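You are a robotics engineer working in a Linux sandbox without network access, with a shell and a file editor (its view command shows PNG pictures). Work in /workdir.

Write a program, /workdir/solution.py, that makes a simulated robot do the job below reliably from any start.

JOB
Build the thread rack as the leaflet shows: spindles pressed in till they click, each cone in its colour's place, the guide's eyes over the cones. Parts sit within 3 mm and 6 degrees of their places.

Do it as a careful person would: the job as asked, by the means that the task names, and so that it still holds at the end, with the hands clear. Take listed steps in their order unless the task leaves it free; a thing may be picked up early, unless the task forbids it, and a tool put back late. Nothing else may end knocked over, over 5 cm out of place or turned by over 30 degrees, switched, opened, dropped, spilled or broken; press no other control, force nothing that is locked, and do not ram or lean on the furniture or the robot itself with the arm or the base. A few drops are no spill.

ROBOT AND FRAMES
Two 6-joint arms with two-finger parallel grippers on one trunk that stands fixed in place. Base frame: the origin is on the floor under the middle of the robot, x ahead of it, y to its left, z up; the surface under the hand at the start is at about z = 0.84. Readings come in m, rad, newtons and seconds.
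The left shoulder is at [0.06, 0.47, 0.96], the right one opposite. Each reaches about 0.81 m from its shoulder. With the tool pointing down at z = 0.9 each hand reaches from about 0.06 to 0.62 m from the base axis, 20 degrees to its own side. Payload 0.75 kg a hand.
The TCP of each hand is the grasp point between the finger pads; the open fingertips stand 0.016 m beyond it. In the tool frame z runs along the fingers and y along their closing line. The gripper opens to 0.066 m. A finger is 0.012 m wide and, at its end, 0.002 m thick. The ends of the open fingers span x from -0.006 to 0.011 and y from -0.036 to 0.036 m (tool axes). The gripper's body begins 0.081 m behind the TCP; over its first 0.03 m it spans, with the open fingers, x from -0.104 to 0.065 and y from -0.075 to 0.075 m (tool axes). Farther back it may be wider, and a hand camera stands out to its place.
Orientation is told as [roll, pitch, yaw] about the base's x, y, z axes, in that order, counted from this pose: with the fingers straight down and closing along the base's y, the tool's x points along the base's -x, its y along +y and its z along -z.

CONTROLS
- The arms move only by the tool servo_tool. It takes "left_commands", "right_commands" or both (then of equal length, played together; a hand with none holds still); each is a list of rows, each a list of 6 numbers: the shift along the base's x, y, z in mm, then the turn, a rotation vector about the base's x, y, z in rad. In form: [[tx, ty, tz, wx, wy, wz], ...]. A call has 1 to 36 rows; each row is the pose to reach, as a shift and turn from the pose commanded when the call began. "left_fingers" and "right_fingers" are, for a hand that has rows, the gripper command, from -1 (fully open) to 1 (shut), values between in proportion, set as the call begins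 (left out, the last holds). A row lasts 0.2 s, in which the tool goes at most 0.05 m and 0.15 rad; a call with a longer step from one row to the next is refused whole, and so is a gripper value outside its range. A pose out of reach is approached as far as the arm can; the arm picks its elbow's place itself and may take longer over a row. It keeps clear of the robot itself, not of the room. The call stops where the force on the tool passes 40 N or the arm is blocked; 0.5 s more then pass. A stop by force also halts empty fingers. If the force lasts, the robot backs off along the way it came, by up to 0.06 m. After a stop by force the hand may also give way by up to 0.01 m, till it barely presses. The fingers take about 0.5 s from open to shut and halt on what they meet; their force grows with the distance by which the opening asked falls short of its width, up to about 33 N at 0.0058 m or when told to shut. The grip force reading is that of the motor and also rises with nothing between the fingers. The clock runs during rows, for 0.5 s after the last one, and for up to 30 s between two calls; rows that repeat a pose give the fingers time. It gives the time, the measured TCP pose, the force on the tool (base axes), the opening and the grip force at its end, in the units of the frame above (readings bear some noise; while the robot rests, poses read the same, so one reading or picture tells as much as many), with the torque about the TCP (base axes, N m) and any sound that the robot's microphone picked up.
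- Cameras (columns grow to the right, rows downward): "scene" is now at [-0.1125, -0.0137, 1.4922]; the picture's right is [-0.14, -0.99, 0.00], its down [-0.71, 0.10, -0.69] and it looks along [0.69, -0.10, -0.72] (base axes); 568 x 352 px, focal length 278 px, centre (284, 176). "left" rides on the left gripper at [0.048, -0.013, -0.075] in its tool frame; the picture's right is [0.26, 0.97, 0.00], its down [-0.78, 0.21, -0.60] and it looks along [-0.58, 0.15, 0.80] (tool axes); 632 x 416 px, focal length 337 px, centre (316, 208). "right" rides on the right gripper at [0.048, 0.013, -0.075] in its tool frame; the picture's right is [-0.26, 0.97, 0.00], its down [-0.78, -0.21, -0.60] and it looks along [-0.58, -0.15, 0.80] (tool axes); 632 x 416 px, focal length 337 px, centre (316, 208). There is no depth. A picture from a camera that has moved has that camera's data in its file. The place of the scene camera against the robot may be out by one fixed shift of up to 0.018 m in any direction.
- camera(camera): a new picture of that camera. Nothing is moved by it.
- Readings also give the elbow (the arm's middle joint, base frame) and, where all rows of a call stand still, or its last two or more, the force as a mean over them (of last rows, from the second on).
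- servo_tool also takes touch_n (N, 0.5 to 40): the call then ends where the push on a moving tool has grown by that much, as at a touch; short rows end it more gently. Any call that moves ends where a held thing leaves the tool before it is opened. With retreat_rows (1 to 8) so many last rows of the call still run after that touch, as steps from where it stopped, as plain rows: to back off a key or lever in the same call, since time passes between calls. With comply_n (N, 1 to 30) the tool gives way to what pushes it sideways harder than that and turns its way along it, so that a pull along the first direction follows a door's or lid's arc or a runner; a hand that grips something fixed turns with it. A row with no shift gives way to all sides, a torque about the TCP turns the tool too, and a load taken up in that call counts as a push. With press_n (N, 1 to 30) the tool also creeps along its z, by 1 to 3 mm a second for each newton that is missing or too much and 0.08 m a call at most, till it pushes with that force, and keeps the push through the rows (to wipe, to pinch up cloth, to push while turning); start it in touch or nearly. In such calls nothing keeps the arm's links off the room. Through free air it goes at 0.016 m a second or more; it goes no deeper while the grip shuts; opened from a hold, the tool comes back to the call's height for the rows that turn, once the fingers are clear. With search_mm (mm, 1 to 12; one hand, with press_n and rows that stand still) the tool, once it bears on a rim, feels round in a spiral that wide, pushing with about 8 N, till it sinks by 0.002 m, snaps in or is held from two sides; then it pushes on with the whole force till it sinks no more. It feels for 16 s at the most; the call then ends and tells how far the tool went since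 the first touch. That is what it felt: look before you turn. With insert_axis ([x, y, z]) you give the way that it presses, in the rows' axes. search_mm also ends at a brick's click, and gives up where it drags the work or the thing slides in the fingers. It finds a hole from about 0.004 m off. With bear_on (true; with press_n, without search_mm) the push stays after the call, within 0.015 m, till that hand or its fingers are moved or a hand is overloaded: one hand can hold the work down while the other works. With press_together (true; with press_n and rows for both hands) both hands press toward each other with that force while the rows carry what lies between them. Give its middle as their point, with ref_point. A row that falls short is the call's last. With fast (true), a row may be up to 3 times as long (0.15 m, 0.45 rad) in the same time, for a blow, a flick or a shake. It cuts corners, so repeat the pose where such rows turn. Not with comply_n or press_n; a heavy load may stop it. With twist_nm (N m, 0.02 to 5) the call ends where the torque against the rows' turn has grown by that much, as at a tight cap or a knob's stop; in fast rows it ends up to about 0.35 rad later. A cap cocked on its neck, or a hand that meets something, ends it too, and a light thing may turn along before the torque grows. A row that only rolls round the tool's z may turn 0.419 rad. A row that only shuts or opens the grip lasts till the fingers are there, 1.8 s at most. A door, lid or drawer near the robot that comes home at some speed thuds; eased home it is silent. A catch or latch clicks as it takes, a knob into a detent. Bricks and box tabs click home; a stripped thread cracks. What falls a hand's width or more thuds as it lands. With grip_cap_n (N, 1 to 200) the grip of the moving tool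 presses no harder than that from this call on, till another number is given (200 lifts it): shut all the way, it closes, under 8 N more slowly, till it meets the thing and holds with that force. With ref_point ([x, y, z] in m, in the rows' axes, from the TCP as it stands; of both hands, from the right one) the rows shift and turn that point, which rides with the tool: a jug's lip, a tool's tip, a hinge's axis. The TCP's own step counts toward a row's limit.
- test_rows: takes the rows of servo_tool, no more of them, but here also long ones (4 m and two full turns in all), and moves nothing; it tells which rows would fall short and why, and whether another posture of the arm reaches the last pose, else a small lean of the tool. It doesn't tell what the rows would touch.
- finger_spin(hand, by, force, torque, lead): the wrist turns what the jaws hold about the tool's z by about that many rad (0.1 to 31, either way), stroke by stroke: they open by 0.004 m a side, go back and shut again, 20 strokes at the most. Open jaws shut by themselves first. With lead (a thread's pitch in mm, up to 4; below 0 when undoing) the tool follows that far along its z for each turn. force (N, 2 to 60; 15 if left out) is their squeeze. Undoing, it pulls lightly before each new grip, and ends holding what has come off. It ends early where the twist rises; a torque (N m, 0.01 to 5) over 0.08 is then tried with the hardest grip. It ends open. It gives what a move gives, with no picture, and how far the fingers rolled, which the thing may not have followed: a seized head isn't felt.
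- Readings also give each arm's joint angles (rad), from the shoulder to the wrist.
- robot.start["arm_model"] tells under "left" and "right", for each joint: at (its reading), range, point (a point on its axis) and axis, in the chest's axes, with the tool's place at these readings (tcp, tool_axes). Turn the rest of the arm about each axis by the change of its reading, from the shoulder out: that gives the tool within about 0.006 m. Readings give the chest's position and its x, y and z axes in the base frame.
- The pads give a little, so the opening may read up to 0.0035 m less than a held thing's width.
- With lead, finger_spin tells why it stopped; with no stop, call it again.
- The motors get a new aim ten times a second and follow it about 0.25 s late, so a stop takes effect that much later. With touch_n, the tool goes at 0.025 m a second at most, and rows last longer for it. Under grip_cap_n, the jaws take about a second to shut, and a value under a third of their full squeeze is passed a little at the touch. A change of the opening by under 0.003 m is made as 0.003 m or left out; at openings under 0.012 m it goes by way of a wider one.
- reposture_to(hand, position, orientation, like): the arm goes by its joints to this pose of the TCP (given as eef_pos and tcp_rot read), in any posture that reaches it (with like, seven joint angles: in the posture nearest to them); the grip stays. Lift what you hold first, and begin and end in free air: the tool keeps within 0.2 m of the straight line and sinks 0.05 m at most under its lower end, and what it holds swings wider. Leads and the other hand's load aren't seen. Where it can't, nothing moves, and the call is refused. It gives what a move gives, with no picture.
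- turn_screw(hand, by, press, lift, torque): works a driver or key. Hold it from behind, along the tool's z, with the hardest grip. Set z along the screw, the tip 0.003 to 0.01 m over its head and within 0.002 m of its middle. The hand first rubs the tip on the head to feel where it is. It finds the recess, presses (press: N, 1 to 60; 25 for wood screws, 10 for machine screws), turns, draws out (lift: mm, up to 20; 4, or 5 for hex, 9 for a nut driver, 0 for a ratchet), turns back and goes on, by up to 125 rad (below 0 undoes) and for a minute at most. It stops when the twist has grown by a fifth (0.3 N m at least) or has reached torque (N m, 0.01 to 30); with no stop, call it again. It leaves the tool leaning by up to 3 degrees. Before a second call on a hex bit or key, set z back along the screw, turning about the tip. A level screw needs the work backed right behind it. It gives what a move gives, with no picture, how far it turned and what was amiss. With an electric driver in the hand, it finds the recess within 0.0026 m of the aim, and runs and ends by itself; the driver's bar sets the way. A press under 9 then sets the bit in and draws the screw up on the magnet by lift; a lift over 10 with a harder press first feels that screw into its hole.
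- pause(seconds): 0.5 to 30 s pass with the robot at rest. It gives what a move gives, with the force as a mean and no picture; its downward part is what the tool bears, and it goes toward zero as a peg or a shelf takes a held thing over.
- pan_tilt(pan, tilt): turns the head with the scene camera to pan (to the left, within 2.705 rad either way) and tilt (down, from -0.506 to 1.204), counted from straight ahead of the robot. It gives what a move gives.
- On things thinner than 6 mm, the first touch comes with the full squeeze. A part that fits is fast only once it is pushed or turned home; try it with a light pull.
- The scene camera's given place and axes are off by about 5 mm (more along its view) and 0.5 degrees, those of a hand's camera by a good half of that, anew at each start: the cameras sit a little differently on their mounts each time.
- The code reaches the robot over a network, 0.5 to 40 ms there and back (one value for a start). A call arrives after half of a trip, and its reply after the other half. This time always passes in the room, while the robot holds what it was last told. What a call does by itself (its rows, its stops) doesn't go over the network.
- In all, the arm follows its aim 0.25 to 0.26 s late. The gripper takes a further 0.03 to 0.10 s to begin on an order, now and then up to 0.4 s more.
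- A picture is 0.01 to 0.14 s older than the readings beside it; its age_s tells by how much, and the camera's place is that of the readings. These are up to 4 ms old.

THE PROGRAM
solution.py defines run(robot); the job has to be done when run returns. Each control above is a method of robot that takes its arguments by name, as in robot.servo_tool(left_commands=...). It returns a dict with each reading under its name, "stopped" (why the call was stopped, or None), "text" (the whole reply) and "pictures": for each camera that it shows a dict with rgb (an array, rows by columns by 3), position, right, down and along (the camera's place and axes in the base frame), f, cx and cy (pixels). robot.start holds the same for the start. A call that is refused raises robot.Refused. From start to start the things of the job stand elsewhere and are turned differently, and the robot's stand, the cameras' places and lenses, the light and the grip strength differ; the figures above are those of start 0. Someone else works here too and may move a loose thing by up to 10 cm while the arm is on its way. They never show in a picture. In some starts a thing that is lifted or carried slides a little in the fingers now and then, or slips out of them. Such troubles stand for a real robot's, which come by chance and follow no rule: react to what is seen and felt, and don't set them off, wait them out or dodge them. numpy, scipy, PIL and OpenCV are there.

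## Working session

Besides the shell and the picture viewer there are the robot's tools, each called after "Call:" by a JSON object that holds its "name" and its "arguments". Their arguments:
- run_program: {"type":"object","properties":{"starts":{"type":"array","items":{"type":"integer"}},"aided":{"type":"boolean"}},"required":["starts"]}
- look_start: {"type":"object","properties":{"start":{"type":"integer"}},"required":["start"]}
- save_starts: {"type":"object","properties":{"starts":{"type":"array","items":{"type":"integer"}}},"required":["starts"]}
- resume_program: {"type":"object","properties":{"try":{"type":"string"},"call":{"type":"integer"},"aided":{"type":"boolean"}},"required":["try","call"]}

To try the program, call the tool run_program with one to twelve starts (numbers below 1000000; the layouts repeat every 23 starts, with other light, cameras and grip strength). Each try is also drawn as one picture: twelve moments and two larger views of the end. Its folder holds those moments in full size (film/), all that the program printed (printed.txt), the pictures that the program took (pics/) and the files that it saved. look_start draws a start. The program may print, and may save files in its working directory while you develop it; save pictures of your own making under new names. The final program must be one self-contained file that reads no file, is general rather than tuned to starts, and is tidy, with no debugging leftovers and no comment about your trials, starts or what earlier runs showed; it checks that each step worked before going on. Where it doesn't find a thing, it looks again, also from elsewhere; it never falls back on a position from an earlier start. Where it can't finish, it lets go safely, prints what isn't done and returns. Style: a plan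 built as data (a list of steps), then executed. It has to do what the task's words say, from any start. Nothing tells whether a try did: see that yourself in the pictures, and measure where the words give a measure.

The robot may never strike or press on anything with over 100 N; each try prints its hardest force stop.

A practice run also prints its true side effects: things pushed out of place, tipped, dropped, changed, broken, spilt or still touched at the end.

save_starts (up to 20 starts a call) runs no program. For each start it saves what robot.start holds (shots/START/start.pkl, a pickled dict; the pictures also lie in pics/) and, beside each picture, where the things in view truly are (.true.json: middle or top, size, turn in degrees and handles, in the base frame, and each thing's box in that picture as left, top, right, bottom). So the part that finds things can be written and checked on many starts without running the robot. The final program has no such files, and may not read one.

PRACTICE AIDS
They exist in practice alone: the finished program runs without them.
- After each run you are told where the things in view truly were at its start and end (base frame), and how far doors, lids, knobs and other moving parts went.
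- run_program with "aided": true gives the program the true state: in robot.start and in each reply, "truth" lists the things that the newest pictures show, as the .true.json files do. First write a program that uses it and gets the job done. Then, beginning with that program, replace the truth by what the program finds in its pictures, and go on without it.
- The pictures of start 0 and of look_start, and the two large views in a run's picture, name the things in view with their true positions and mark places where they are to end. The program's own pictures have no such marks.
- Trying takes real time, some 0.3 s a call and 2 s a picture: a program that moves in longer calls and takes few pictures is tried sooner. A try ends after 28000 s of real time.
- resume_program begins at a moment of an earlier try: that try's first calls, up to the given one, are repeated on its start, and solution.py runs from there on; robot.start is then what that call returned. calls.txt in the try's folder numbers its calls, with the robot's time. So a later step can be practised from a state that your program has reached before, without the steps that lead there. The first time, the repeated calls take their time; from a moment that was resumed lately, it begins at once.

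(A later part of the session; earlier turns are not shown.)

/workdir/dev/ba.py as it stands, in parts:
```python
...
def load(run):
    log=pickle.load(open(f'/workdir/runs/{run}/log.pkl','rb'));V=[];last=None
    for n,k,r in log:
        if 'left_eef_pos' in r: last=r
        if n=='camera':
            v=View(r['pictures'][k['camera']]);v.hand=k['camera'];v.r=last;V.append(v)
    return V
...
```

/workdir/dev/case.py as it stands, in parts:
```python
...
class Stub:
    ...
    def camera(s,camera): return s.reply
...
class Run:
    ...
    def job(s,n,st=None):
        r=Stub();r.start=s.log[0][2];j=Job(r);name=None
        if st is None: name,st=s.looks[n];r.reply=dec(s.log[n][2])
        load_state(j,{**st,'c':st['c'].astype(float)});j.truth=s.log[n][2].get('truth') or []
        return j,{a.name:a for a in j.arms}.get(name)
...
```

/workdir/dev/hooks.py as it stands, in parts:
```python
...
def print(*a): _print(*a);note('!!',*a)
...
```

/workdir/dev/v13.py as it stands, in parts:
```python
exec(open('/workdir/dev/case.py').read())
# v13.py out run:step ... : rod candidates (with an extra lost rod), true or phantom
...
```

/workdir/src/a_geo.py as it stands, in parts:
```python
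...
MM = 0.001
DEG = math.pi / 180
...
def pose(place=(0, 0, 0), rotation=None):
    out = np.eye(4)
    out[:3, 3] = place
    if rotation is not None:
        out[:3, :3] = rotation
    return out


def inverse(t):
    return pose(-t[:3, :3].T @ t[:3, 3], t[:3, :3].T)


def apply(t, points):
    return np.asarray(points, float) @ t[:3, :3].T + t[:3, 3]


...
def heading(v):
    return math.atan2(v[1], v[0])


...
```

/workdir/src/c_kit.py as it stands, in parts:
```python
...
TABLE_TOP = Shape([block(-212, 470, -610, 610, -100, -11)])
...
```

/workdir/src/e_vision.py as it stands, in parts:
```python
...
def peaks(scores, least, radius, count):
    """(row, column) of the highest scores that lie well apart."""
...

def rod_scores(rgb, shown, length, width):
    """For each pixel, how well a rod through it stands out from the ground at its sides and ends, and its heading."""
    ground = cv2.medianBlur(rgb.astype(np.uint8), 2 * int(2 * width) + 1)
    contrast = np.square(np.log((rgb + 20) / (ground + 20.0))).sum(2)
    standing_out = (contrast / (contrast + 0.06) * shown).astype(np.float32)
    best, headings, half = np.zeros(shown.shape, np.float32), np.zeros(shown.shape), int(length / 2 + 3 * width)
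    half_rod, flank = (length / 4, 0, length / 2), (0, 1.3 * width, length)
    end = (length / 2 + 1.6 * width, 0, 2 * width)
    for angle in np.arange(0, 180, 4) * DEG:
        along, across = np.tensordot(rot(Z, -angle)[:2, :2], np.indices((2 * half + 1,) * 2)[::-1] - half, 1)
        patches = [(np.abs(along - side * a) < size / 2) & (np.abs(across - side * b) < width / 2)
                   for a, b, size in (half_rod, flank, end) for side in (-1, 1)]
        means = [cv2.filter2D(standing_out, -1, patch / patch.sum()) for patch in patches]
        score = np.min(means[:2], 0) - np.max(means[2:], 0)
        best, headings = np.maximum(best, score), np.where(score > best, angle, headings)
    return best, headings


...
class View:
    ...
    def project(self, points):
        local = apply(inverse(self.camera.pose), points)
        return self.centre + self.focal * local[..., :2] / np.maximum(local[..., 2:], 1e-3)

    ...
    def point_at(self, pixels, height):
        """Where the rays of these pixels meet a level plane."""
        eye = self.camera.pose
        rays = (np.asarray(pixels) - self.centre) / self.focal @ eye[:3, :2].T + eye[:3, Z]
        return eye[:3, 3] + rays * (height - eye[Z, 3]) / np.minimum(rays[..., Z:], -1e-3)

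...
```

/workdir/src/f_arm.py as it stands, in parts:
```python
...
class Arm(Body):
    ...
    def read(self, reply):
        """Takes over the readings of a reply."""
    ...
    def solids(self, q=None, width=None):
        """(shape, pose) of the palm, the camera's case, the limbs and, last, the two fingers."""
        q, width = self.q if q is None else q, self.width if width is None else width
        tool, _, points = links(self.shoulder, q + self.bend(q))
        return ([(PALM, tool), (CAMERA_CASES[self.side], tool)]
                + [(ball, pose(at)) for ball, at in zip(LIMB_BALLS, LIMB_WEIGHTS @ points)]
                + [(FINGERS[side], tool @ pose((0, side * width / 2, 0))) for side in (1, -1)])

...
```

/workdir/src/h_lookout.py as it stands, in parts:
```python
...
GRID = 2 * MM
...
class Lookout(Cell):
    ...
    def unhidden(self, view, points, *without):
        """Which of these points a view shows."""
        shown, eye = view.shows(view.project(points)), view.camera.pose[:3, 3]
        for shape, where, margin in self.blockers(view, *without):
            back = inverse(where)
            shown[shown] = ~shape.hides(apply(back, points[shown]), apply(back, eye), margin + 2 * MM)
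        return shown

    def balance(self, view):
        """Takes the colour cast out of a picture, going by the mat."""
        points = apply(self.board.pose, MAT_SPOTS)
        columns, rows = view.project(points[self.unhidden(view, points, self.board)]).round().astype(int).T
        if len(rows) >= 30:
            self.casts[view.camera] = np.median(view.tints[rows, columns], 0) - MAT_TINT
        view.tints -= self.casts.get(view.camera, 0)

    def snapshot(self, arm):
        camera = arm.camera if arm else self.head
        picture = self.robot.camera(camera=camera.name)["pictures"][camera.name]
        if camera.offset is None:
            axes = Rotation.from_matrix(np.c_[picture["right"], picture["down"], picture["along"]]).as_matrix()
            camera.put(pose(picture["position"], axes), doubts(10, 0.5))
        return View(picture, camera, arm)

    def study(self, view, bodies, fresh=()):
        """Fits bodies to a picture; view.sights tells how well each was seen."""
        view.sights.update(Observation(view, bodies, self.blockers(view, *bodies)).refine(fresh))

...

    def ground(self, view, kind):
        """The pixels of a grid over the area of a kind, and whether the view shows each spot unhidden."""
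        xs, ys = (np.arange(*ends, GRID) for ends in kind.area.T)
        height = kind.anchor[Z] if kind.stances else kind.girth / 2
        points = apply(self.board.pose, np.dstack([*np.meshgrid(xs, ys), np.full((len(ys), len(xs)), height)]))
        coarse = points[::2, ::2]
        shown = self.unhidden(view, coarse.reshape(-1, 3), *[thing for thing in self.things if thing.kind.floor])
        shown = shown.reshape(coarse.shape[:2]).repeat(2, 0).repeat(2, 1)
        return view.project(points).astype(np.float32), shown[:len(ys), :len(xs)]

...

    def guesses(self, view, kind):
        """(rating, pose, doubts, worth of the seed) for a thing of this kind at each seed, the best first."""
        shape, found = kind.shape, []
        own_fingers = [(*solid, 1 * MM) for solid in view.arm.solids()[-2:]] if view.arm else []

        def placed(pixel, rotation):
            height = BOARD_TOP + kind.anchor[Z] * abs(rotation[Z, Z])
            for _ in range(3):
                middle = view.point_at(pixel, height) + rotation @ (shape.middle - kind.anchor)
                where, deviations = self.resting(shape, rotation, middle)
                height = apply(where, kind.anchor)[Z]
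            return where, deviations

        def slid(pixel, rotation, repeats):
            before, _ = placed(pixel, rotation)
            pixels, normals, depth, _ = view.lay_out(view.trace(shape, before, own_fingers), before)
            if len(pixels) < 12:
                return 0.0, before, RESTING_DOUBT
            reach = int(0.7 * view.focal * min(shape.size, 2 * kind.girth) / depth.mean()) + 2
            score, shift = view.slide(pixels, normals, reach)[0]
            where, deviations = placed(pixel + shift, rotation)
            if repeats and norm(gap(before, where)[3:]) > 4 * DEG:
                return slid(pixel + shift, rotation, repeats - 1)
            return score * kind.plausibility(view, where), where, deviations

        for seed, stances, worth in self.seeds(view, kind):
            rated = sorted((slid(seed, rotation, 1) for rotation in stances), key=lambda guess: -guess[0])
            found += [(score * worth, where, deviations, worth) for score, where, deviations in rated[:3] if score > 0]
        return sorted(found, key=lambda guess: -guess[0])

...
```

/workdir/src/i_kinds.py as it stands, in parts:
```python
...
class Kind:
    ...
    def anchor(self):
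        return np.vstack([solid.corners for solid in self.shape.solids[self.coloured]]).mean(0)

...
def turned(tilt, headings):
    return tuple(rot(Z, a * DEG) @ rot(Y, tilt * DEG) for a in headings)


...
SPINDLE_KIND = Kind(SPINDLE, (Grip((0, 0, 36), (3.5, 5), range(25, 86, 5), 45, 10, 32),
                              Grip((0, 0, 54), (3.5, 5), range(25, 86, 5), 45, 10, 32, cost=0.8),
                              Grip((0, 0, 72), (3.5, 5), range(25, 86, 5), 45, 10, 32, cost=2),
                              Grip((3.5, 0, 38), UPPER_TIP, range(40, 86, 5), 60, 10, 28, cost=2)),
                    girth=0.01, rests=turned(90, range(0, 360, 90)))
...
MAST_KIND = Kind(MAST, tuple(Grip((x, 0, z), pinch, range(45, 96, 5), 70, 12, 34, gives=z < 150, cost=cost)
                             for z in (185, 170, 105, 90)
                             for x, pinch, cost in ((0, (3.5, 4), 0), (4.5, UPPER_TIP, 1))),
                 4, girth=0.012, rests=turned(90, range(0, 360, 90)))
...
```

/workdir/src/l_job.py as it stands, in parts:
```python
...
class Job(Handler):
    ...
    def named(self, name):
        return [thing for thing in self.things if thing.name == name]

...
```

View /workdir/v/a.png

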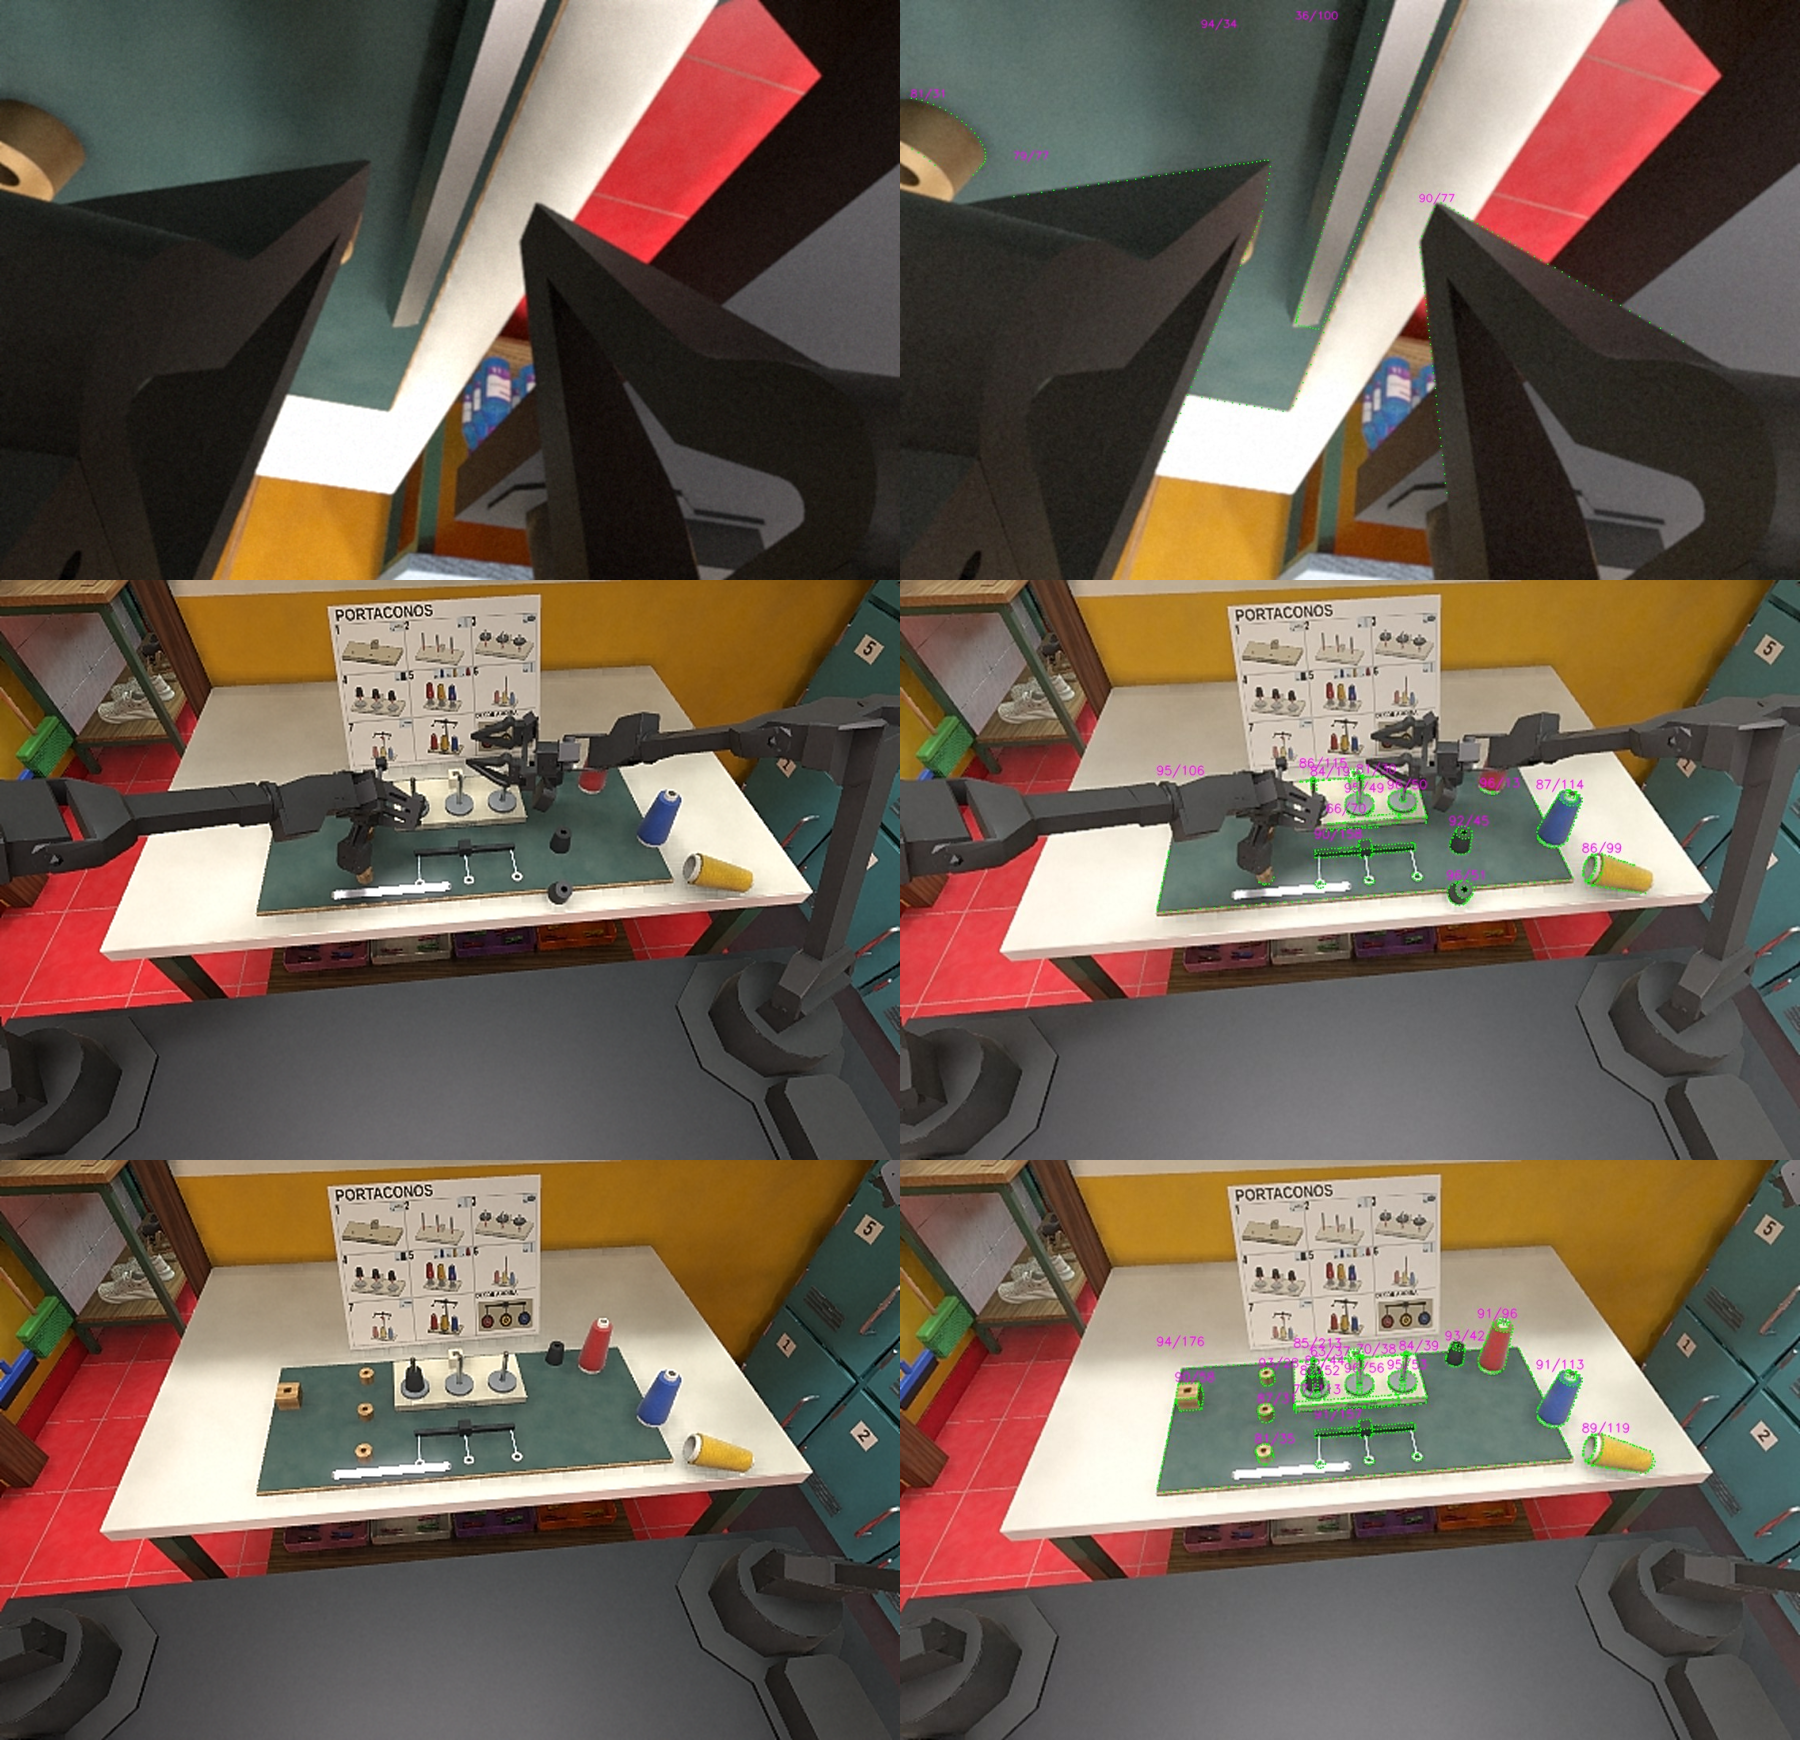

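```bash
cd /workdir && cat dev/slips.py; cat dev/dbg.py; cat dev/lib.py; cat dev/state.py; grep -l "left the tool" runs/*/detail.txt | wc -l; ls runs | wc -l; for f in runs/*/detail.txt; do grep -H -B1 -A1 "left the tool" $f | grep '!!' | cut -c1-170; done
```

```text
import pickle,numpy as np,sys,glob,re
np.set_printoptions(precision=3,suppress=True,linewidth=200)
for f in sorted(glob.glob('/workdir/runs/0[23]*/detail.txt')):
    txt=open(f).read()
    for m in re.finditer(r'#(\d+) servo_tool.*stopped in row (\d+) \((\w+) hand\): the held thing left',txt):
        n,row,h=int(m[1]),int(m[2]),m[3]
        try: L=pickle.load(open(f.replace('detail.txt','log.pkl'),'rb'))
        except Exception as e: print(f,'no log');continue
        k=n-1
        while h+'_eef_pos' not in L[k][2]: k-=1
        g=[int(x[1]) for x in re.finditer(r'> grasp #(\d+) \S+ True',txt) if int(x[1])<n][-1]
        name=[x[2] for x in re.finditer(r'> grasp #(\d+) \S+ True (.*) w',txt) if int(x[1])<n][-1]
        P=lambda i:np.array(L[i][2][h+'_eef_pos'])
        print(f.split('/')[-2],name,'grasp at',P(g),'call from',P(k),'row',row,'/',len(L[n][1][h+'_commands']),'slip at',P(n),'t since grasp %.1f'%(L[n][2]['t']-L[g][2]['t']),L[n][2].get('heard'))
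        if len(sys.argv)>1 and sys.argv[1] in f:
            rows=np.array(L[n][1][h+'_commands']);print(np.c_[P(k)+rows[:,:3]/1000,rows[:,3:]])
def overlay(cell,view,sc=2):
    im=cv2.resize((255*(view.rgb[...,::-1]/255)**.8).astype(np.uint8),None,fx=sc,fy=sc,interpolation=cv2.INTER_CUBIC)
    bodies=cell.placed+([f for a in cell.arms for f in a.fingers.values()] if view.arm else [])
    placed=[(b,(b.shape,b.pose,b.rim)) for b in bodies]
    for b in bodies:
        tr=view.trace(b.shape,b.pose,cell.blockers(view,b))
        if not len(tr.points): continue
        uv=view.project(apply(b.pose,tr.points));s=view.sights.get(b,(0,0))
        c=(0,255,0) if s[0]>.3 else (0,0,255)
        for p in uv: im[int(round(p[1]*sc+(sc-1)/2)):,int(round(p[0]*sc+(sc-1)/2)):][:sc//2+1,:sc//2+1]=c
        if len(uv)>10: cv2.putText(im,'%d/%d'%(s[0]*100,s[1]),tuple((uv.min(0)*sc).astype(int)),0,.25*sc,(255,0,255),1,cv2.LINE_AA)
    return im
TRUE_NAMES={'pad':'cone pad','holder':'cone holder','cone':'cone of thread','mast':'square mast','guide':'thread guide','spindle':'spindle','base':'thread rack base'}
def truth_error(t,truth):
    c=[x for x in truth if x['name']==TRUE_NAMES.get(t.name.split()[-1])]
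    if not c or t.offset is None: return None
    x=min(c,key=lambda x:norm(t.middle-x['centre']));return (t.middle-x['centre'])*1000,lean(t.pose)/DEG,x['tilt']

def swing(a,b):
    axis=np.cross(a,b);return unit(axis)*math.atan2(norm(axis),np.dot(a,b))
def _doubt(self,point,other=None):
    rates=adjoint(pose(-point))[:3]@(self.sway()-(other.sway() if other else 0));return rates@self.belief.cov@rates.T
Body.doubt=_doubt
Job.cones=property(lambda s:{c:s.named(c+' cone')[0] for c in CONE_KINDS})
Job.pads=property(lambda s:s.named('pad'));Job.holders=property(lambda s:s.named('holder'));Job.spindles=property(lambda s:s.named('spindle'));Job.guide=property(lambda s:s.named('guide')[0])
import glob,pickle,sys,json,time,os
for _f in sorted(glob.glob('/workdir/src/*.py')): exec(compile(open(_f).read(),_f,'exec'))
np.set_printoptions(precision=2,suppress=True,linewidth=180)
def sheet(ims,out,cols=3,sc=.5):
    ims=[cv2.resize(i,None,fx=sc,fy=sc,interpolation=cv2.INTER_AREA) for i in ims]
    h=max(i.shape[0] for i in ims); w=max(i.shape[1] for i in ims);rows=(len(ims)+cols-1)//cols
    M=np.zeros((rows*h,cols*w,3),np.uint8)
    for k,i in enumerate(ims): M[k//cols*h:k//cols*h+i.shape[0],k%cols*w:k%cols*w+i.shape[1]]=i
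    cv2.imwrite(out,M)
exec(open('/workdir/dev/dbg.py').read())
def dump_state(job):
    bodies=[job.head]+job.things+job.fingers+[a.camera for a in job.arms];allb=bodies+job.arms
    ix=lambda b:None if b is None else allb.index(b)
    return dict(v=job.belief.value.copy(),c=job.belief.cov.copy(),b=[(b.offset,ix(b.parent),(b.missing,getattr(b,'depth',0),getattr(b,'mounted',0),b.may_move,getattr(b,'lost_at',None))) for b in bodies],
      a=[(a.q,a.aim,a.planned,ix(a.held),a.width) for a in job.arms],g=[a.held.kind.grips.index(a.grip) if a.held else None for a in job.arms],m=[(k.part,k.place,ix(t)) for k,t in job.done.items()],f=[p for _,p in job.furniture])
def load_state(job,s):
    bodies=[job.head]+job.things+job.fingers+[a.camera for a in job.arms];allb=bodies+job.arms
    ob=lambda i:None if i is None else allb[i]
    job.belief.value,job.belief.cov=s['v'].copy(),s['c'].copy()
    for b,(o,p,c) in zip(bodies,s['b']): b.offset,b.parent=o,ob(p);b.missing,b.depth,b.mounted=c[:3];b.may_move=c[3] if len(c)>3 else b.may_move;b.lost_at=c[4] if len(c)>4 else None
    for a,(q,aim,e,h,w) in zip(job.arms,s['a']): a.q,a.aim,a.planned,a.held,a.width=q,aim,e,ob(h),w
    job.done={Step(a,b):ob(i) for a,b,i in s.get('m',[])}
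    for a,g in zip(job.arms,s.get('g',[])): a.grip=None if g is None else a.held.kind.grips[g]
    for a in job.arms:
        if a.held and a.grip and a.held.kind.soft: a.held.shape=Squashed(a.held.kind.shape,a.held.offset[Y,:3],(a.width+PADS_GIVE)/a.grip.width/MM)
    job.furniture[1:]=list(zip([TABLE_TOP,LEAFLET],s['f'][-2:]))
9
80
runs/027_start25/detail.txt:!! spindle, right: the right arm was stopped: stopped in row 10 (right hand): the held thing left the tool; the commanded pose is now the meas
runs/027_start36/detail.txt:!! blue cone, right: the right arm was stopped: stopped in row 8 (right hand): the held thing left the tool; the commanded pose is now the mea
runs/027_start52/detail.txt:!! pad, middle: the right arm was stopped: stopped in row 1 (right hand): the held thing left the tool; the commanded pose is now the measured
runs/027_start52/detail.txt:!! pad, middle: the right arm was stopped: stopped in row 4 (right hand): the held thing left the tool; the commanded pose is now the measured
runs/030_start35/detail.txt:!! guide, socket: the right arm was stopped: stopped in row 4 (right hand): the held thing left the tool; the commanded pose is now the measur
runs/031_start47/detail.txt:!! yellow cone, middle: the right arm was stopped: stopped in row 9 (right hand): the held thing left the tool; the commanded pose is now the 
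runs/031_start50/detail.txt:!! pad, right: the left arm was stopped: stopped in row 23 (left hand): the held thing left the tool; the commanded pose is now the measured o
runs/031_start56/detail.txt:!! spindle, middle: the right arm was stopped: stopped in row 18 (right hand): the held thing left the tool; the commanded pose is now the mea
runs/033_start58/detail.txt:!! blue cone, right: the right arm was stopped: stopped in row 11 (right hand): the held thing left the tool; the commanded pose is now the me
runs/033_start62/detail.txt:!! yellow cone, middle: the right arm was stopped: stopped in row 7 (right hand): the held thing left the tool; the commanded pose is now the 
```

```bash
cd /workdir && export OMP_NUM_THREADS=1 OPENBLAS_NUM_THREADS=1; python3 dev/slips.py; for r in 027_start25 031_start56 027_start36 030_start35 031_start47 031_start50; do ./ov.py $r | cut -c1-200 | grep -E "##|stopped|end" ; done; df -h /workdir | tail -1; du -sh runs
```

```text
027_start25 spindle grasp at [ 0.545 -0.216  0.891] call from [ 0.56  -0.239  0.91 ] row 10 / 16 slip at [ 0.565 -0.24   0.931] t since grasp 60.5 None
027_start36 blue cone grasp at [ 0.325 -0.402  0.914] call from [ 0.324 -0.402  0.945] row 8 / 22 slip at [ 0.389 -0.37   0.993] t since grasp 5.6 None
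027_start52 pad grasp at [0.368 0.167 0.872] call from [ 0.494 -0.099  0.943] row 1 / 1 slip at [ 0.494 -0.099  0.942] t since grasp 56.3 None
027_start52 pad grasp at [0.368 0.167 0.872] call from [ 0.479 -0.095  0.953] row 4 / 4 slip at [ 0.477 -0.097  0.982] t since grasp 92.8 None
030_start35 guide grasp at [ 0.425 -0.143  0.88 ] call from [ 0.424 -0.145  0.91 ] row 4 / 36 slip at [ 0.429 -0.145  0.954] t since grasp 6.3 None
031_start47 yellow cone grasp at [ 0.38  -0.335  0.92 ] call from [ 0.379 -0.239  0.968] row 9 / 17 slip at [ 0.41  -0.158  0.995] t since grasp 10.2 None
031_start50 pad grasp at [0.371 0.333 0.867] call from [ 0.537 -0.07   0.985] row 23 / 31 slip at [0.418 0.071 0.939] t since grasp 86.0 None
031_start56 spindle grasp at [0.452 0.091 0.89 ] call from [ 0.478 -0.086  0.93 ] row 18 / 18 slip at [ 0.474 -0.101  0.938] t since grasp 124.6 None
033_start58 blue cone grasp at [ 0.343 -0.653  0.869] call from [ 0.342 -0.654  0.902] row 11 / 27 slip at [ 0.399 -0.616  0.951] t since grasp 9.7 thud
033_start62 yellow cone grasp at [ 0.413 -0.376  0.914] call from [ 0.413 -0.377  0.945] row 7 / 19 slip at [ 0.461 -0.324  0.987] t since grasp 5.9 None
## 027_start25
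  end R55/54 rf.66 [the spindle has not gone home] recove R55/54 rf.29 {#83 s stops so far: 1, the hardest at 40 N | stopped in row 8 (right hand): the force on the to} [the right arm was stopped: sto
## 031_start56
  end R55/54 rf.43 noWatch rf.58 rf.57 rf.56 rf.54 rf.56 rf.49 rf.44 rf.54 rf.48 rf.72 [the spindle or its place has moved] recove noWatch rf.59 rf.74 [the spindle or its place has moved] recove {#224
## 027_start36
  640 blue cone +61/15 R50/62 {#593  stopped in row 8 (right hand): the held thing left the tool; the commanded pose is now th} [the right arm was stopped: stopped in row 8 (right hand): the held thi]
  end [!! The thread rack is built.] [!! calls 752 pics 173 t 1229.7 real 2103]
## 030_start35
  766 guide socket +65/15 R45/13 {#722  stopped in row 4 (right hand): the held thing left the tool; the commanded pose is now th} [the right arm was stopped: stopped in row 4 (right hand): the held t
  end [!! The thread rack is built.] [!! calls 770 pics 182 t 1396.1 real 3422]
## 031_start47
  629 yellow cone +87/22 R50/62 {#557  stopped in row 9 (right hand): the held thing left the tool; the commanded pose is now th} [the right arm was stopped: stopped in row 9 (right hand): the held th
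  end [!! The thread rack is built.] [!! calls 978 pics 209 t 1744.8 real 4600]
## 031_start50
  319 pad right +178/31 L5/5 [the pad or its place has moved] recove {#224  stopped in row 23 (left hand): the held thing left the tool; the commanded pose is now th} [the left arm was stopped: stoppe
  end [!! The thread rack is built.] [!! calls 890 pics 204 t 1601.1 real 3584]
/dev/vda        252G   11G   71G  14% /
9.2G	runs
```

```bash
cd /workdir && grep -hE "TRUE|MISSED" /tmp/ra.txt /tmp/rb.txt | cut -c1-110 | head -60; cat > dev/lying.py <<'E'
import pickle,glob,os,sys
for d in sorted(glob.glob('/workdir/runs/0[23]*')):
    if not os.path.exists(d+'/looks.pkl'): continue
    L=pickle.load(open(d+'/log.pkl','rb'));out={}
    for n,(nm,k,r) in enumerate(L):
        if nm!='camera': continue
        for x in r.get('truth') or []:
            if x['name'] in('square mast','spindle') and 60<x['tilt']<120 and x['centre'][2]<.885:
                out.setdefault((x['name'],tuple(round(c,2) for c in x['centre'])),[]).append(n)
    for k,v in out.items(): print(d.split('/')[-1],k,v[0],v[-1],len(v))
E
python3 dev/lying.py
```

```text
033_start75 314 left mast MISSED
033_start75 423 scene mast MISSED
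033_start75 440 scene mast MISSED
033_start75 526 scene mast MISSED
033_start75 579 right mast MISSED
033_start75 611 right mast MISSED
033_start75 625 scene mast MISSED
033_start75 676 scene mast MISSED
033_start75 682 scene mast MISSED
033_start75 688 scene mast MISSED
031_start43 317 left mast MISSED
031_start43 343 right mast MISSED
031_start43 367 right mast MISSED
031_start43 390 right mast MISSED
031_start43 419 right mast TRUE  0.56 [484.  -3. 860.] nov 1.00 1.00
031_start43 419 right mast TRUE  0.38 [496.  -3. 865.] nov 1.00 1.00
031_start43 436 left mast MISSED
031_start43 452 left mast MISSED
031_start43 465 scene mast MISSED
031_start43 539 left mast TRUE  0.59 [484.  -2. 857.] nov 1.00 1.00
031_start43 539 left mast TRUE  0.52 [484.  -2. 857.] nov 1.00 1.00
031_start43 555 left mast MISSED
031_start43 593 left mast MISSED
031_start43 615 left mast MISSED
031_start43 621 right mast MISSED
031_start43 666 right mast MISSED
028_start29 ('spindle', (0.36, -0.02, 0.86)) 23 90 12
028_start29 ('spindle', (0.47, 0.37, 0.84)) 62 62 1
029_start29 ('spindle', (0.35, -0.03, 0.86)) 23 143 23
029_start29 ('spindle', (0.44, 0.34, 0.84)) 68 143 12
029_start29 ('spindle', (0.52, -0.09, 0.87)) 68 143 17
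029_start29 ('square mast', (0.38, 0.22, 0.86)) 86 143 17
030_start43 ('square mast', (0.49, -0.01, 0.88)) 320 320 1
030_start43 ('square mast', (0.48, -0.0, 0.86)) 328 692 85
030_start43 ('square mast', (0.48, 0.1, 0.86)) 713 1008 117
030_start52 ('square mast', (0.33, 0.04, 0.88)) 304 304 1
030_start52 ('square mast', (0.33, 0.04, 0.86)) 312 656 80
031_start43 ('square mast', (0.49, -0.01, 0.88)) 309 309 1
031_start43 ('square mast', (0.48, -0.01, 0.86)) 317 673 82
031_start43 ('square mast', (0.38, 0.18, 0.88)) 686 710 2
031_start43 ('square mast', (0.38, 0.18, 0.86)) 694 700 3
031_start43 ('square mast', (0.38, -0.09, 0.88)) 712 712 1
031_start43 ('square mast', (0.37, -0.09, 0.86)) 720 726 3
031_start47 ('square mast', (0.33, 0.11, 0.87)) 840 840 1
031_start47 ('square mast', (0.32, 0.11, 0.86)) 848 870 7
031_start56 ('spindle', (0.33, -0.09, 0.88)) 260 260 1
031_start56 ('spindle', (0.33, -0.1, 0.86)) 268 272 3
031_start56 ('spindle', (0.33, -0.03, 0.88)) 550 550 1
031_start56 ('spindle', (0.33, -0.03, 0.86)) 557 557 1
033_start54 ('square mast', (0.48, -0.01, 0.88)) 343 343 1
033_start54 ('square mast', (0.49, -0.0, 0.86)) 351 708 80
033_start54 ('square mast', (0.38, 0.18, 0.88)) 721 721 1
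033_start54 ('square mast', (0.38, 0.18, 0.86)) 729 736 3
033_start75 ('square mast', (0.33, 0.04, 0.88)) 306 306 1
033_start75 ('square mast', (0.33, 0.04, 0.86)) 314 688 85
```

```bash
cd /workdir && for r in 033_start54 031_start43 030_start52 030_start43; do ./ov.py $r | cut -c1-330 | grep -E "##|clear_|mast|end" ; done; grep -v "step [lr] z" runs/033_start54/detail.txt | awk '/== call.*blue cone/ {c++} c>=1' | cut -c1-260 | head -50
```

```text
## 033_start54
  402 pad left +82/16 L45/5 set_do clear_ L50/5
  780 mast socket +79/16 L65/185 set_do R65/170
  end [!! The thread rack is built.] [!! calls 872 pics 189 t 1806.6 real 4913]
## 031_start43
  368 pad left +81/16 L35/5 set_do clear_ L35/5 rf.78
  768 mast socket +102/21 L65/185 set_do R70/185* rf.57 set_do R80/185
  end [!! The thread rack is built.] [!! calls 854 pics 192 t 1589.9 real 3603]
## 030_start52
  365 pad left +82/16 L35/5 set_do clear_ L35/5 rf.67
  696 mast socket +46/11 R70/185
  end [!! The thread rack is built.] [!! calls 744 pics 171 t 1248.9 real 3163]
## 030_start43
  395 pad left +96/18 L35/5 set_do clear_ L35/5 rf.63 rf.68
  end L65/185 set_do L70/105?moved search L70/105?moved search L70/105?moved search L70/105?moved search L70/105?moved search L70/105?moved search L70/105?moved search L70/105?moved [the mast could not be fetched] recove L70/105?moved search L70/105?moved search L70/105?moved search L70/105?moved search L70/105?moved search L70/
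== call 701 t=1527 blue cone right [-0.8 -0.1 -0.1]
#702 look head 2.2s boa96/148 bas87/104[-7 7 0] red88/44[-7 6 1] yel88/80[-6 6 0] blu85/74[-5 6 0] pad79/23[-6 6 0] pad96/28[-5 5 1] pad90/21[-7 6 0] gui84/136[-6 4 1] mas82/67[-8 6 -2] 
  > plan_legs #702 11.2s mast L65/185(3.6)+R70/185(4.1)
#706 look left 1.9s boa99/37 bas81/290[-7 7 0] red85/88[-7 6 0] yel81/128[-6 6 0] blu87/124[-5 6 0] pad78/39[-6 6 0] pad90/33[-5 6 1] pad92/27[-7 6 0] gui72/65[-6 4 1] mas75/174[-7 4 -1] fin96/78 fin70/78 fin87/12 
#708 look left 1.7s boa99/30 bas80/216[-7 7 0] yel86/60[-6 6 0] blu89/45[-5 6 0] pad77/40[-6 6 0] pad84/33[-5 6 1] gui63/89[-6 4 1] mas75/170[-7 4 -1] fin95/78 fin74/78 
  > grasp #713 35.6s True mast w 11.2 F 22
#717 look left 2.4s bas75/206[-7 7 0] red75/40[-7 6 0] yel97/35[-6 6 0] blu93/18[-5 6 0] pad87/30[-5 6 1] pad94/30[-7 6 0] gui65/79[-6 5 1] mas81/83[-7 5 -1] fin95/65 fin30/47 
  > plan_legs #717 8.7s mast L64/185(1.3)+R70/185(4.0)
#721 look left 1.1s mas82/83[-9 4 0] fin94/64 fin29/44 
#729 look left 0.7s boa80/30 mas87/172[-9 3 0] fin90/78 fin73/78 
  > set_down #729 55.6s 
  > plan_legs #729 0.0s mast R65/170(4.5)
#734 look right 0.8s boa97/47 mas95/154[-9 3 0] fin77/78 fin95/78 
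#736 look right 0.8s boa95/42 mas90/176[-9 3 0] fin79/78 fin93/78 
  > grasp #741 30.3s True mast w 11.2 F 23
#745 look right 0.7s boa98/14 mas92/105[-9 3 1] fin55/69 fin94/65 
  > plan_legs #745 0.0s mast R65/170(1.9)
  > watch #749 8.2s left
#750 look right 1.2s bas91/36[-6 6 0] red93/13[-7 6 0] pad48/31[-7 6 0] mas92/106[-7 7 1] fin94/53 fin50/69 fin93/65 
#751 look left 5.2s boa88/107 bas91/431[-6 6 0] red86/188[-7 6 0] yel82/238[-6 6 0] blu80/181[-5 6 0] pad80/47[-6 6 0] pad87/38[-5 5 1] pad74/51[-7 6 0] gui79/27[-6 4 1] mas75/94[-6 7 1] fin97/78 fin96/78 
#756 look left 2.0s boa86/108 bas92/426[-7 6 0] red86/185[-7 6 0] yel81/233[-6 6 0] blu81/179[-5 6 0] pad81/48[-6 6 0] pad78/35[-5 5 1] pad69/49[-7 6 0] gui84/28[-6 4 1] mas76/104[-6 6 1] fin97/78 fin94/78 
#770 look right 1.5s bas75/47[-7 6 0] yel88/18[-6 6 0] pad75/15[-7 6 0] mas86/105[-6 7 1] fin77/67 fin52/70 fin94/66 
#771 look left 4.4s boa85/107 bas90/419[-7 6 0] red89/187[-7 6 0] yel81/233[-6 6 0] blu80/176[-5 6 0] pad81/49[-6 6 0] pad73/33[-5 5 1] pad66/48[-7 6 0] gui88/31[-6 4 1] mas76/102[-6 7 1] fin97/78 fin94/78 
  > enter #771 90.2s rel [ 0.2 -0.1  9. ] tilt [ 0.1  0.  -0. ] sd [0.4 0.5 0.5]
  > push #774 6.2s 6 [-0.5 -1.   1. ] F [-3.1 -3.8  0.8] 
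  > push #775 7.3s 10 [-0.7 -0.9  0.9] F [2.  2.8 6.9] 
  > push #776 6.5s 4 [-0.7 -0.6  1. ] F [-1.1 -1.1  0.2] 
#779 look left 1.7s boa89/108 bas90/418[-7 6 0] red89/187[-7 6 0] yel88/232[-6 6 0] blu81/182[-5 6 0] pad87/48[-6 5 1] pad81/34[-5 5 1] pad73/49[-7 6 0] gui81/29[-6 4 1] mas77/102[-6 6 0] fin97/78 fin95/78 
#780 look right 2.8s bas82/184[-7 6 0] red81/50[-7 6 0] yel91/243[-6 6 0] pad70/43[-6 5 1] pad94/39[-8 4 -3] mas80/206[-6 6 0] fin71/75 fin75/78 fin92/78 
  > leave_in_seat #780 27.9s 
== call 780 t=1663 mast socket [-0.1  0.4  0.6]
#781 look head 2.2s boa95/110 bas84/91[-7 6 0] red84/80[-7 5 0] pad77/14[-6 5 1] pad92/26[-5 5 1] pad96/18[-7 5 -5] gui84/131[-6 4 1] 
  > plan_legs #781 4.8s guide R45/13(0.9)+L35/2(1.2)+R80/16(3.8)
#783 look right 1.0s bas74/83[-6 6 0] pad84/21[-7 5 -7] gui82/341[-6 4 1] fin78/78 fin95/78 
#785 look right 3.3s bas56/71[-6 6 0] pad85/22[-7 5 -7] gui74/280[-6 4 1] fin73/78 fin90/78 
  > grasp #793 26.5s True guide w 21.3 F 23
#797 look right 1.5s bas75/128[-6 6 0] red75/52[-7 5 0] pad67/27[-6 5 1] pad84/33[-7 5 -7] gui75/197[-7 4 1] fin50/78 fin90/65 
  > plan_legs #797 2.6s guide R45/13(0.5)+L35/2(1.2)+R80/16(3.9)
#799 look right 1.1s bas68/38[-6 6 0] gui69/191[-7 3 0] fin54/74 fin88/65 
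#807 look right 0.8s gui79/338[-7 4 0] fin83/78 fin95/78 
  > set_down #807 36.1s 
  > plan_legs #807 0.4s guide L35/2(1.2)+R80/16(3.8)
#811 look left 1.0s bas67/29[-6 6 0] red88/18[-7 5 0] pad86/18[-7 6 -8] gui70/183[-7 4 0] fin94/78 fin69/78 
#813 look left 1.1s bas49/22[-6 6 0] gui68/177[-7 3 0] fin96/78 fin66/78 
  > grasp #821 26.4s True guide w 9.1 F 23
#825 look left 1.0s bas64/38[-6 6 0] gui73/150[-7 3 -2] fin95/66 fin11/52 
  > plan_legs #825 0.2s guide L36/2(0.5)+R80/16(3.9)
#827 look left 2.8s bas59/66[-6 6 0] red99/25[-7 5 0] yel96/122[-6 6 0] blu84/36[-5 6 0] pad82/60[-6 5 0] pad81/65[-5 5 1] gui67/150[-6 3 -2] fin88/66 fin17/51 
  > refit_held 2mm/1deg [-5 4 0] 02mm0.72
#829 look right 2.1s boa96/55 bas91/92[-7 6 0] red86/63[-7 5 0] yel83/85[-6 6 0] blu86/46[-5 6 0] pad76/51[-6 5 0] pad84/17[-5 5 1] pad94/27[-7 5 -8] gui73/273[-5 3 -1] mas87/70[-6 7 0] fin7/37 fin87/35 fin78/78 fin94/78 
```

```bash
cd /workdir && python3 - <<'E'
import re
p='src/e_vision.py';s=open(p).read()
old=s[s.index('def rod_scores('):s.index('    best, headings, half =')]
new='''def standing_out(rgb, floors, width):
    """How much each pixel differs from the floor round it. The floors are numbered from 1."""
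    levels, excess = np.log(rgb + 20), np.zeros_like(rgb)
    for number in np.unique(floors[floors > 0]):
        excess[floors == number] = levels[floors == number] - np.median(levels[floors == number], 0)
    shading = cv2.medianBlur(np.clip(128 + 60 * excess, 0, 255).astype(np.uint8), 2 * int(2 * width) + 1)
    contrast = np.square(excess - (shading - 127.5) / 60).sum(2)
    return (contrast / (contrast + 0.06) * (floors > 0)).astype(np.float32)


def rod_scores(marked, length, width):
    """For each pixel, how much more a rod through it is marked than its sides and ends are, and its heading."""
'''
s=s.replace(old,new).replace('np.zeros(shown.shape, np.float32), np.zeros(shown.shape), int(length','np.zeros_like(marked), np.zeros(marked.shape), int(length').replace('cv2.filter2D(standing_out,','cv2.filter2D(marked,')
open(p,'w').write(s)
p='src/h_lookout.py';s=open(p).read()
old=s[s.index('    def ground(self'):s.index('    def guesses(')]
new='''    def uncovered(self, view, points):
        """Which points of a grid a view shows, if the floors are taken to hide nothing."""
        return self.unhidden(view, points, *[thing for thing in self.things if thing.kind.floor])

    def floor_numbers(self, view, points):
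        """Numbers the points by the bare floor that a view shows behind each, well inside its edges; else 0."""
        numbers = np.zeros(len(points), int)
        floors = [(TABLE_TOP, self.board.pose)] + [(t.shape, t.pose) for t in self.located if t.kind.floor]
        for number, (shape, where) in enumerate(floors, 1):
            slab = shape.solids[0].corners
            behind = view.point_at(view.project(points), where[Z, 3] + slab[:, Z].max() + 2.5 * MM)
            local = apply(inverse(where), behind)
            inside = (np.minimum(local - slab.min(0), slab.max(0) - local)[:, :2] > 5 * MM).all(1)
            inside[inside] = self.unhidden(view, behind[inside])
            numbers[inside] = number
        return numbers

    def seeds(self, view, kind):
        """(pixel, stances, worth) where a thing of this kind may be: its colour is there, or a rod stands out."""
        def over_the_grid(measure):
            coarse = points[::2, ::2]
            values = measure(view, coarse.reshape(-1, 3)).reshape(coarse.shape[:2])
            return values.repeat(2, 0).repeat(2, 1)[:len(ys), :len(xs)]

        xs, ys = (np.arange(*ends, GRID) for ends in kind.area.T)
        height, size = kind.anchor[Z] if kind.stances else kind.girth / 2, kind.girth / GRID
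        points = apply(self.board.pose, np.dstack([*np.meshgrid(xs, ys), np.full((len(ys), len(xs)), height)]))
        pixels = view.project(points).astype(np.float32)
        if kind.stances:
            shown = over_the_grid(self.uncovered)
            likeness = cv2.remap(view.likeness(kind.tint), pixels, None, cv2.INTER_LINEAR) * shown
            blobs = cv2.GaussianBlur(likeness, (0, 0), size / 4) - 0.6 * cv2.GaussianBlur(likeness, (0, 0), size)
            return [(pixels[spot], kind.stances, 1.0) for spot in peaks(blobs, 0.08, size, 9)]
        floors = over_the_grid(self.floor_numbers)
        marked = standing_out(cv2.remap(view.rgb, pixels, None, cv2.INTER_LINEAR), floors, size)
        scores, headings = rod_scores(marked, kind.shape.height / GRID, size)
        headings = (headings + heading(self.board.pose[:3, X])) / DEG
        return [(pixels[spot], turned(90, [headings[spot]]), min(1, scores[spot] / 0.42))
                for spot in peaks(scores, 0.25, 3 * size, 6)]

'''
s=s.replace(old,new)
open(p,'w').write(s)
E
cat > dev/v14.py <<'E'
exec(open('/workdir/dev/case.py').read())
# v14.py kind run:n,n.. : ortho, marks and rod scores
kind={'mast':MAST_KIND,'spindle':SPINDLE_KIND}[sys.argv[1]];ims=[]
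_so,_rs=standing_out,rod_scores;G={}
def standing_out(rgb,fl,w): G['rgb'],G['fl']=rgb,fl;G['m']=_so(rgb,fl,w);return G['m']
def rod_scores(*a): G['s']=_rs(*a);return G['s']
for a in sys.argv[2:]:
    name,ns=a.split(':');R=Run(name)
    for n in map(int,ns.split(',')):
        j,arm=R.job(n);v=j.snapshot(arm)
        for t in j.named(sys.argv[1]):
            if t.parent is None: t.offset=None
        j.study(v,j.placed+(j.fingers if arm else []));j.balance(v)
        t0=time.time();sd=j.seeds(v,kind);s=G['s'][0]
        print(name,n,v.camera.name,'%.1fs'%(time.time()-t0),[('%.2f'%s[p],int(p[1]*2+kind.area[0,0]*1000),int(p[0]*2+kind.area[0,1]*1000)) for p in peaks(s,.15,18,5)])
        g=lambda x:np.repeat((255*np.clip(x,0,1)).astype(np.uint8)[...,None],3,2)
        rgb=G['rgb'][...,::-1].astype(np.uint8).copy();rgb[G['fl']==0]//=3
        ims.append(np.hstack([np.rot90(i)[:,::-1] for i in(rgb,g(G['m']),g(s*1.5))]))
cv2.imwrite('/workdir/v/a.png',np.vstack(ims))
E
cd dev; export OMP_NUM_THREADS=1 OPENBLAS_NUM_THREADS=1; python3 v14.py mast 033_start75:440,579,676 031_start43:343,419,465,539
```

```text
033_start75 440 scene 1.5s [('0.73', -132, 142), ('0.39', -194, -584), ('0.38', -60, -584), ('0.37', -20, -584), ('0.37', -108, -584)]
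033_start75 579 right 1.5s [('0.51', -120, 208), ('0.41', 106, 368), ('0.35', -128, 172), ('0.35', -126, 132), ('0.34', -44, 412)]
033_start75 676 scene 1.5s [('0.73', -132, 140), ('0.28', -130, 104), ('0.26', 158, -194), ('0.25', -134, 176), ('0.24', 144, -254)]
031_start43 343 right 1.4s [('0.38', 122, 556), ('0.36', 226, 554), ('0.36', 186, 554), ('0.35', 264, 554), ('0.33', -24, 42)]
031_start43 419 right 1.4s [('0.29', 88, 258), ('0.26', -28, 68), ('0.22', -70, 56)]
031_start43 465 scene 1.5s [('0.39', 278, 96), ('0.28', -170, -144), ('0.25', -48, 350), ('0.24', 202, 94), ('0.23', -72, -12)]
031_start43 539 left 1.5s [('0.61', 0, -532), ('0.31', 206, -74), ('0.29', 6, -336), ('0.27', 142, 52), ('0.25', 264, -166)]
```

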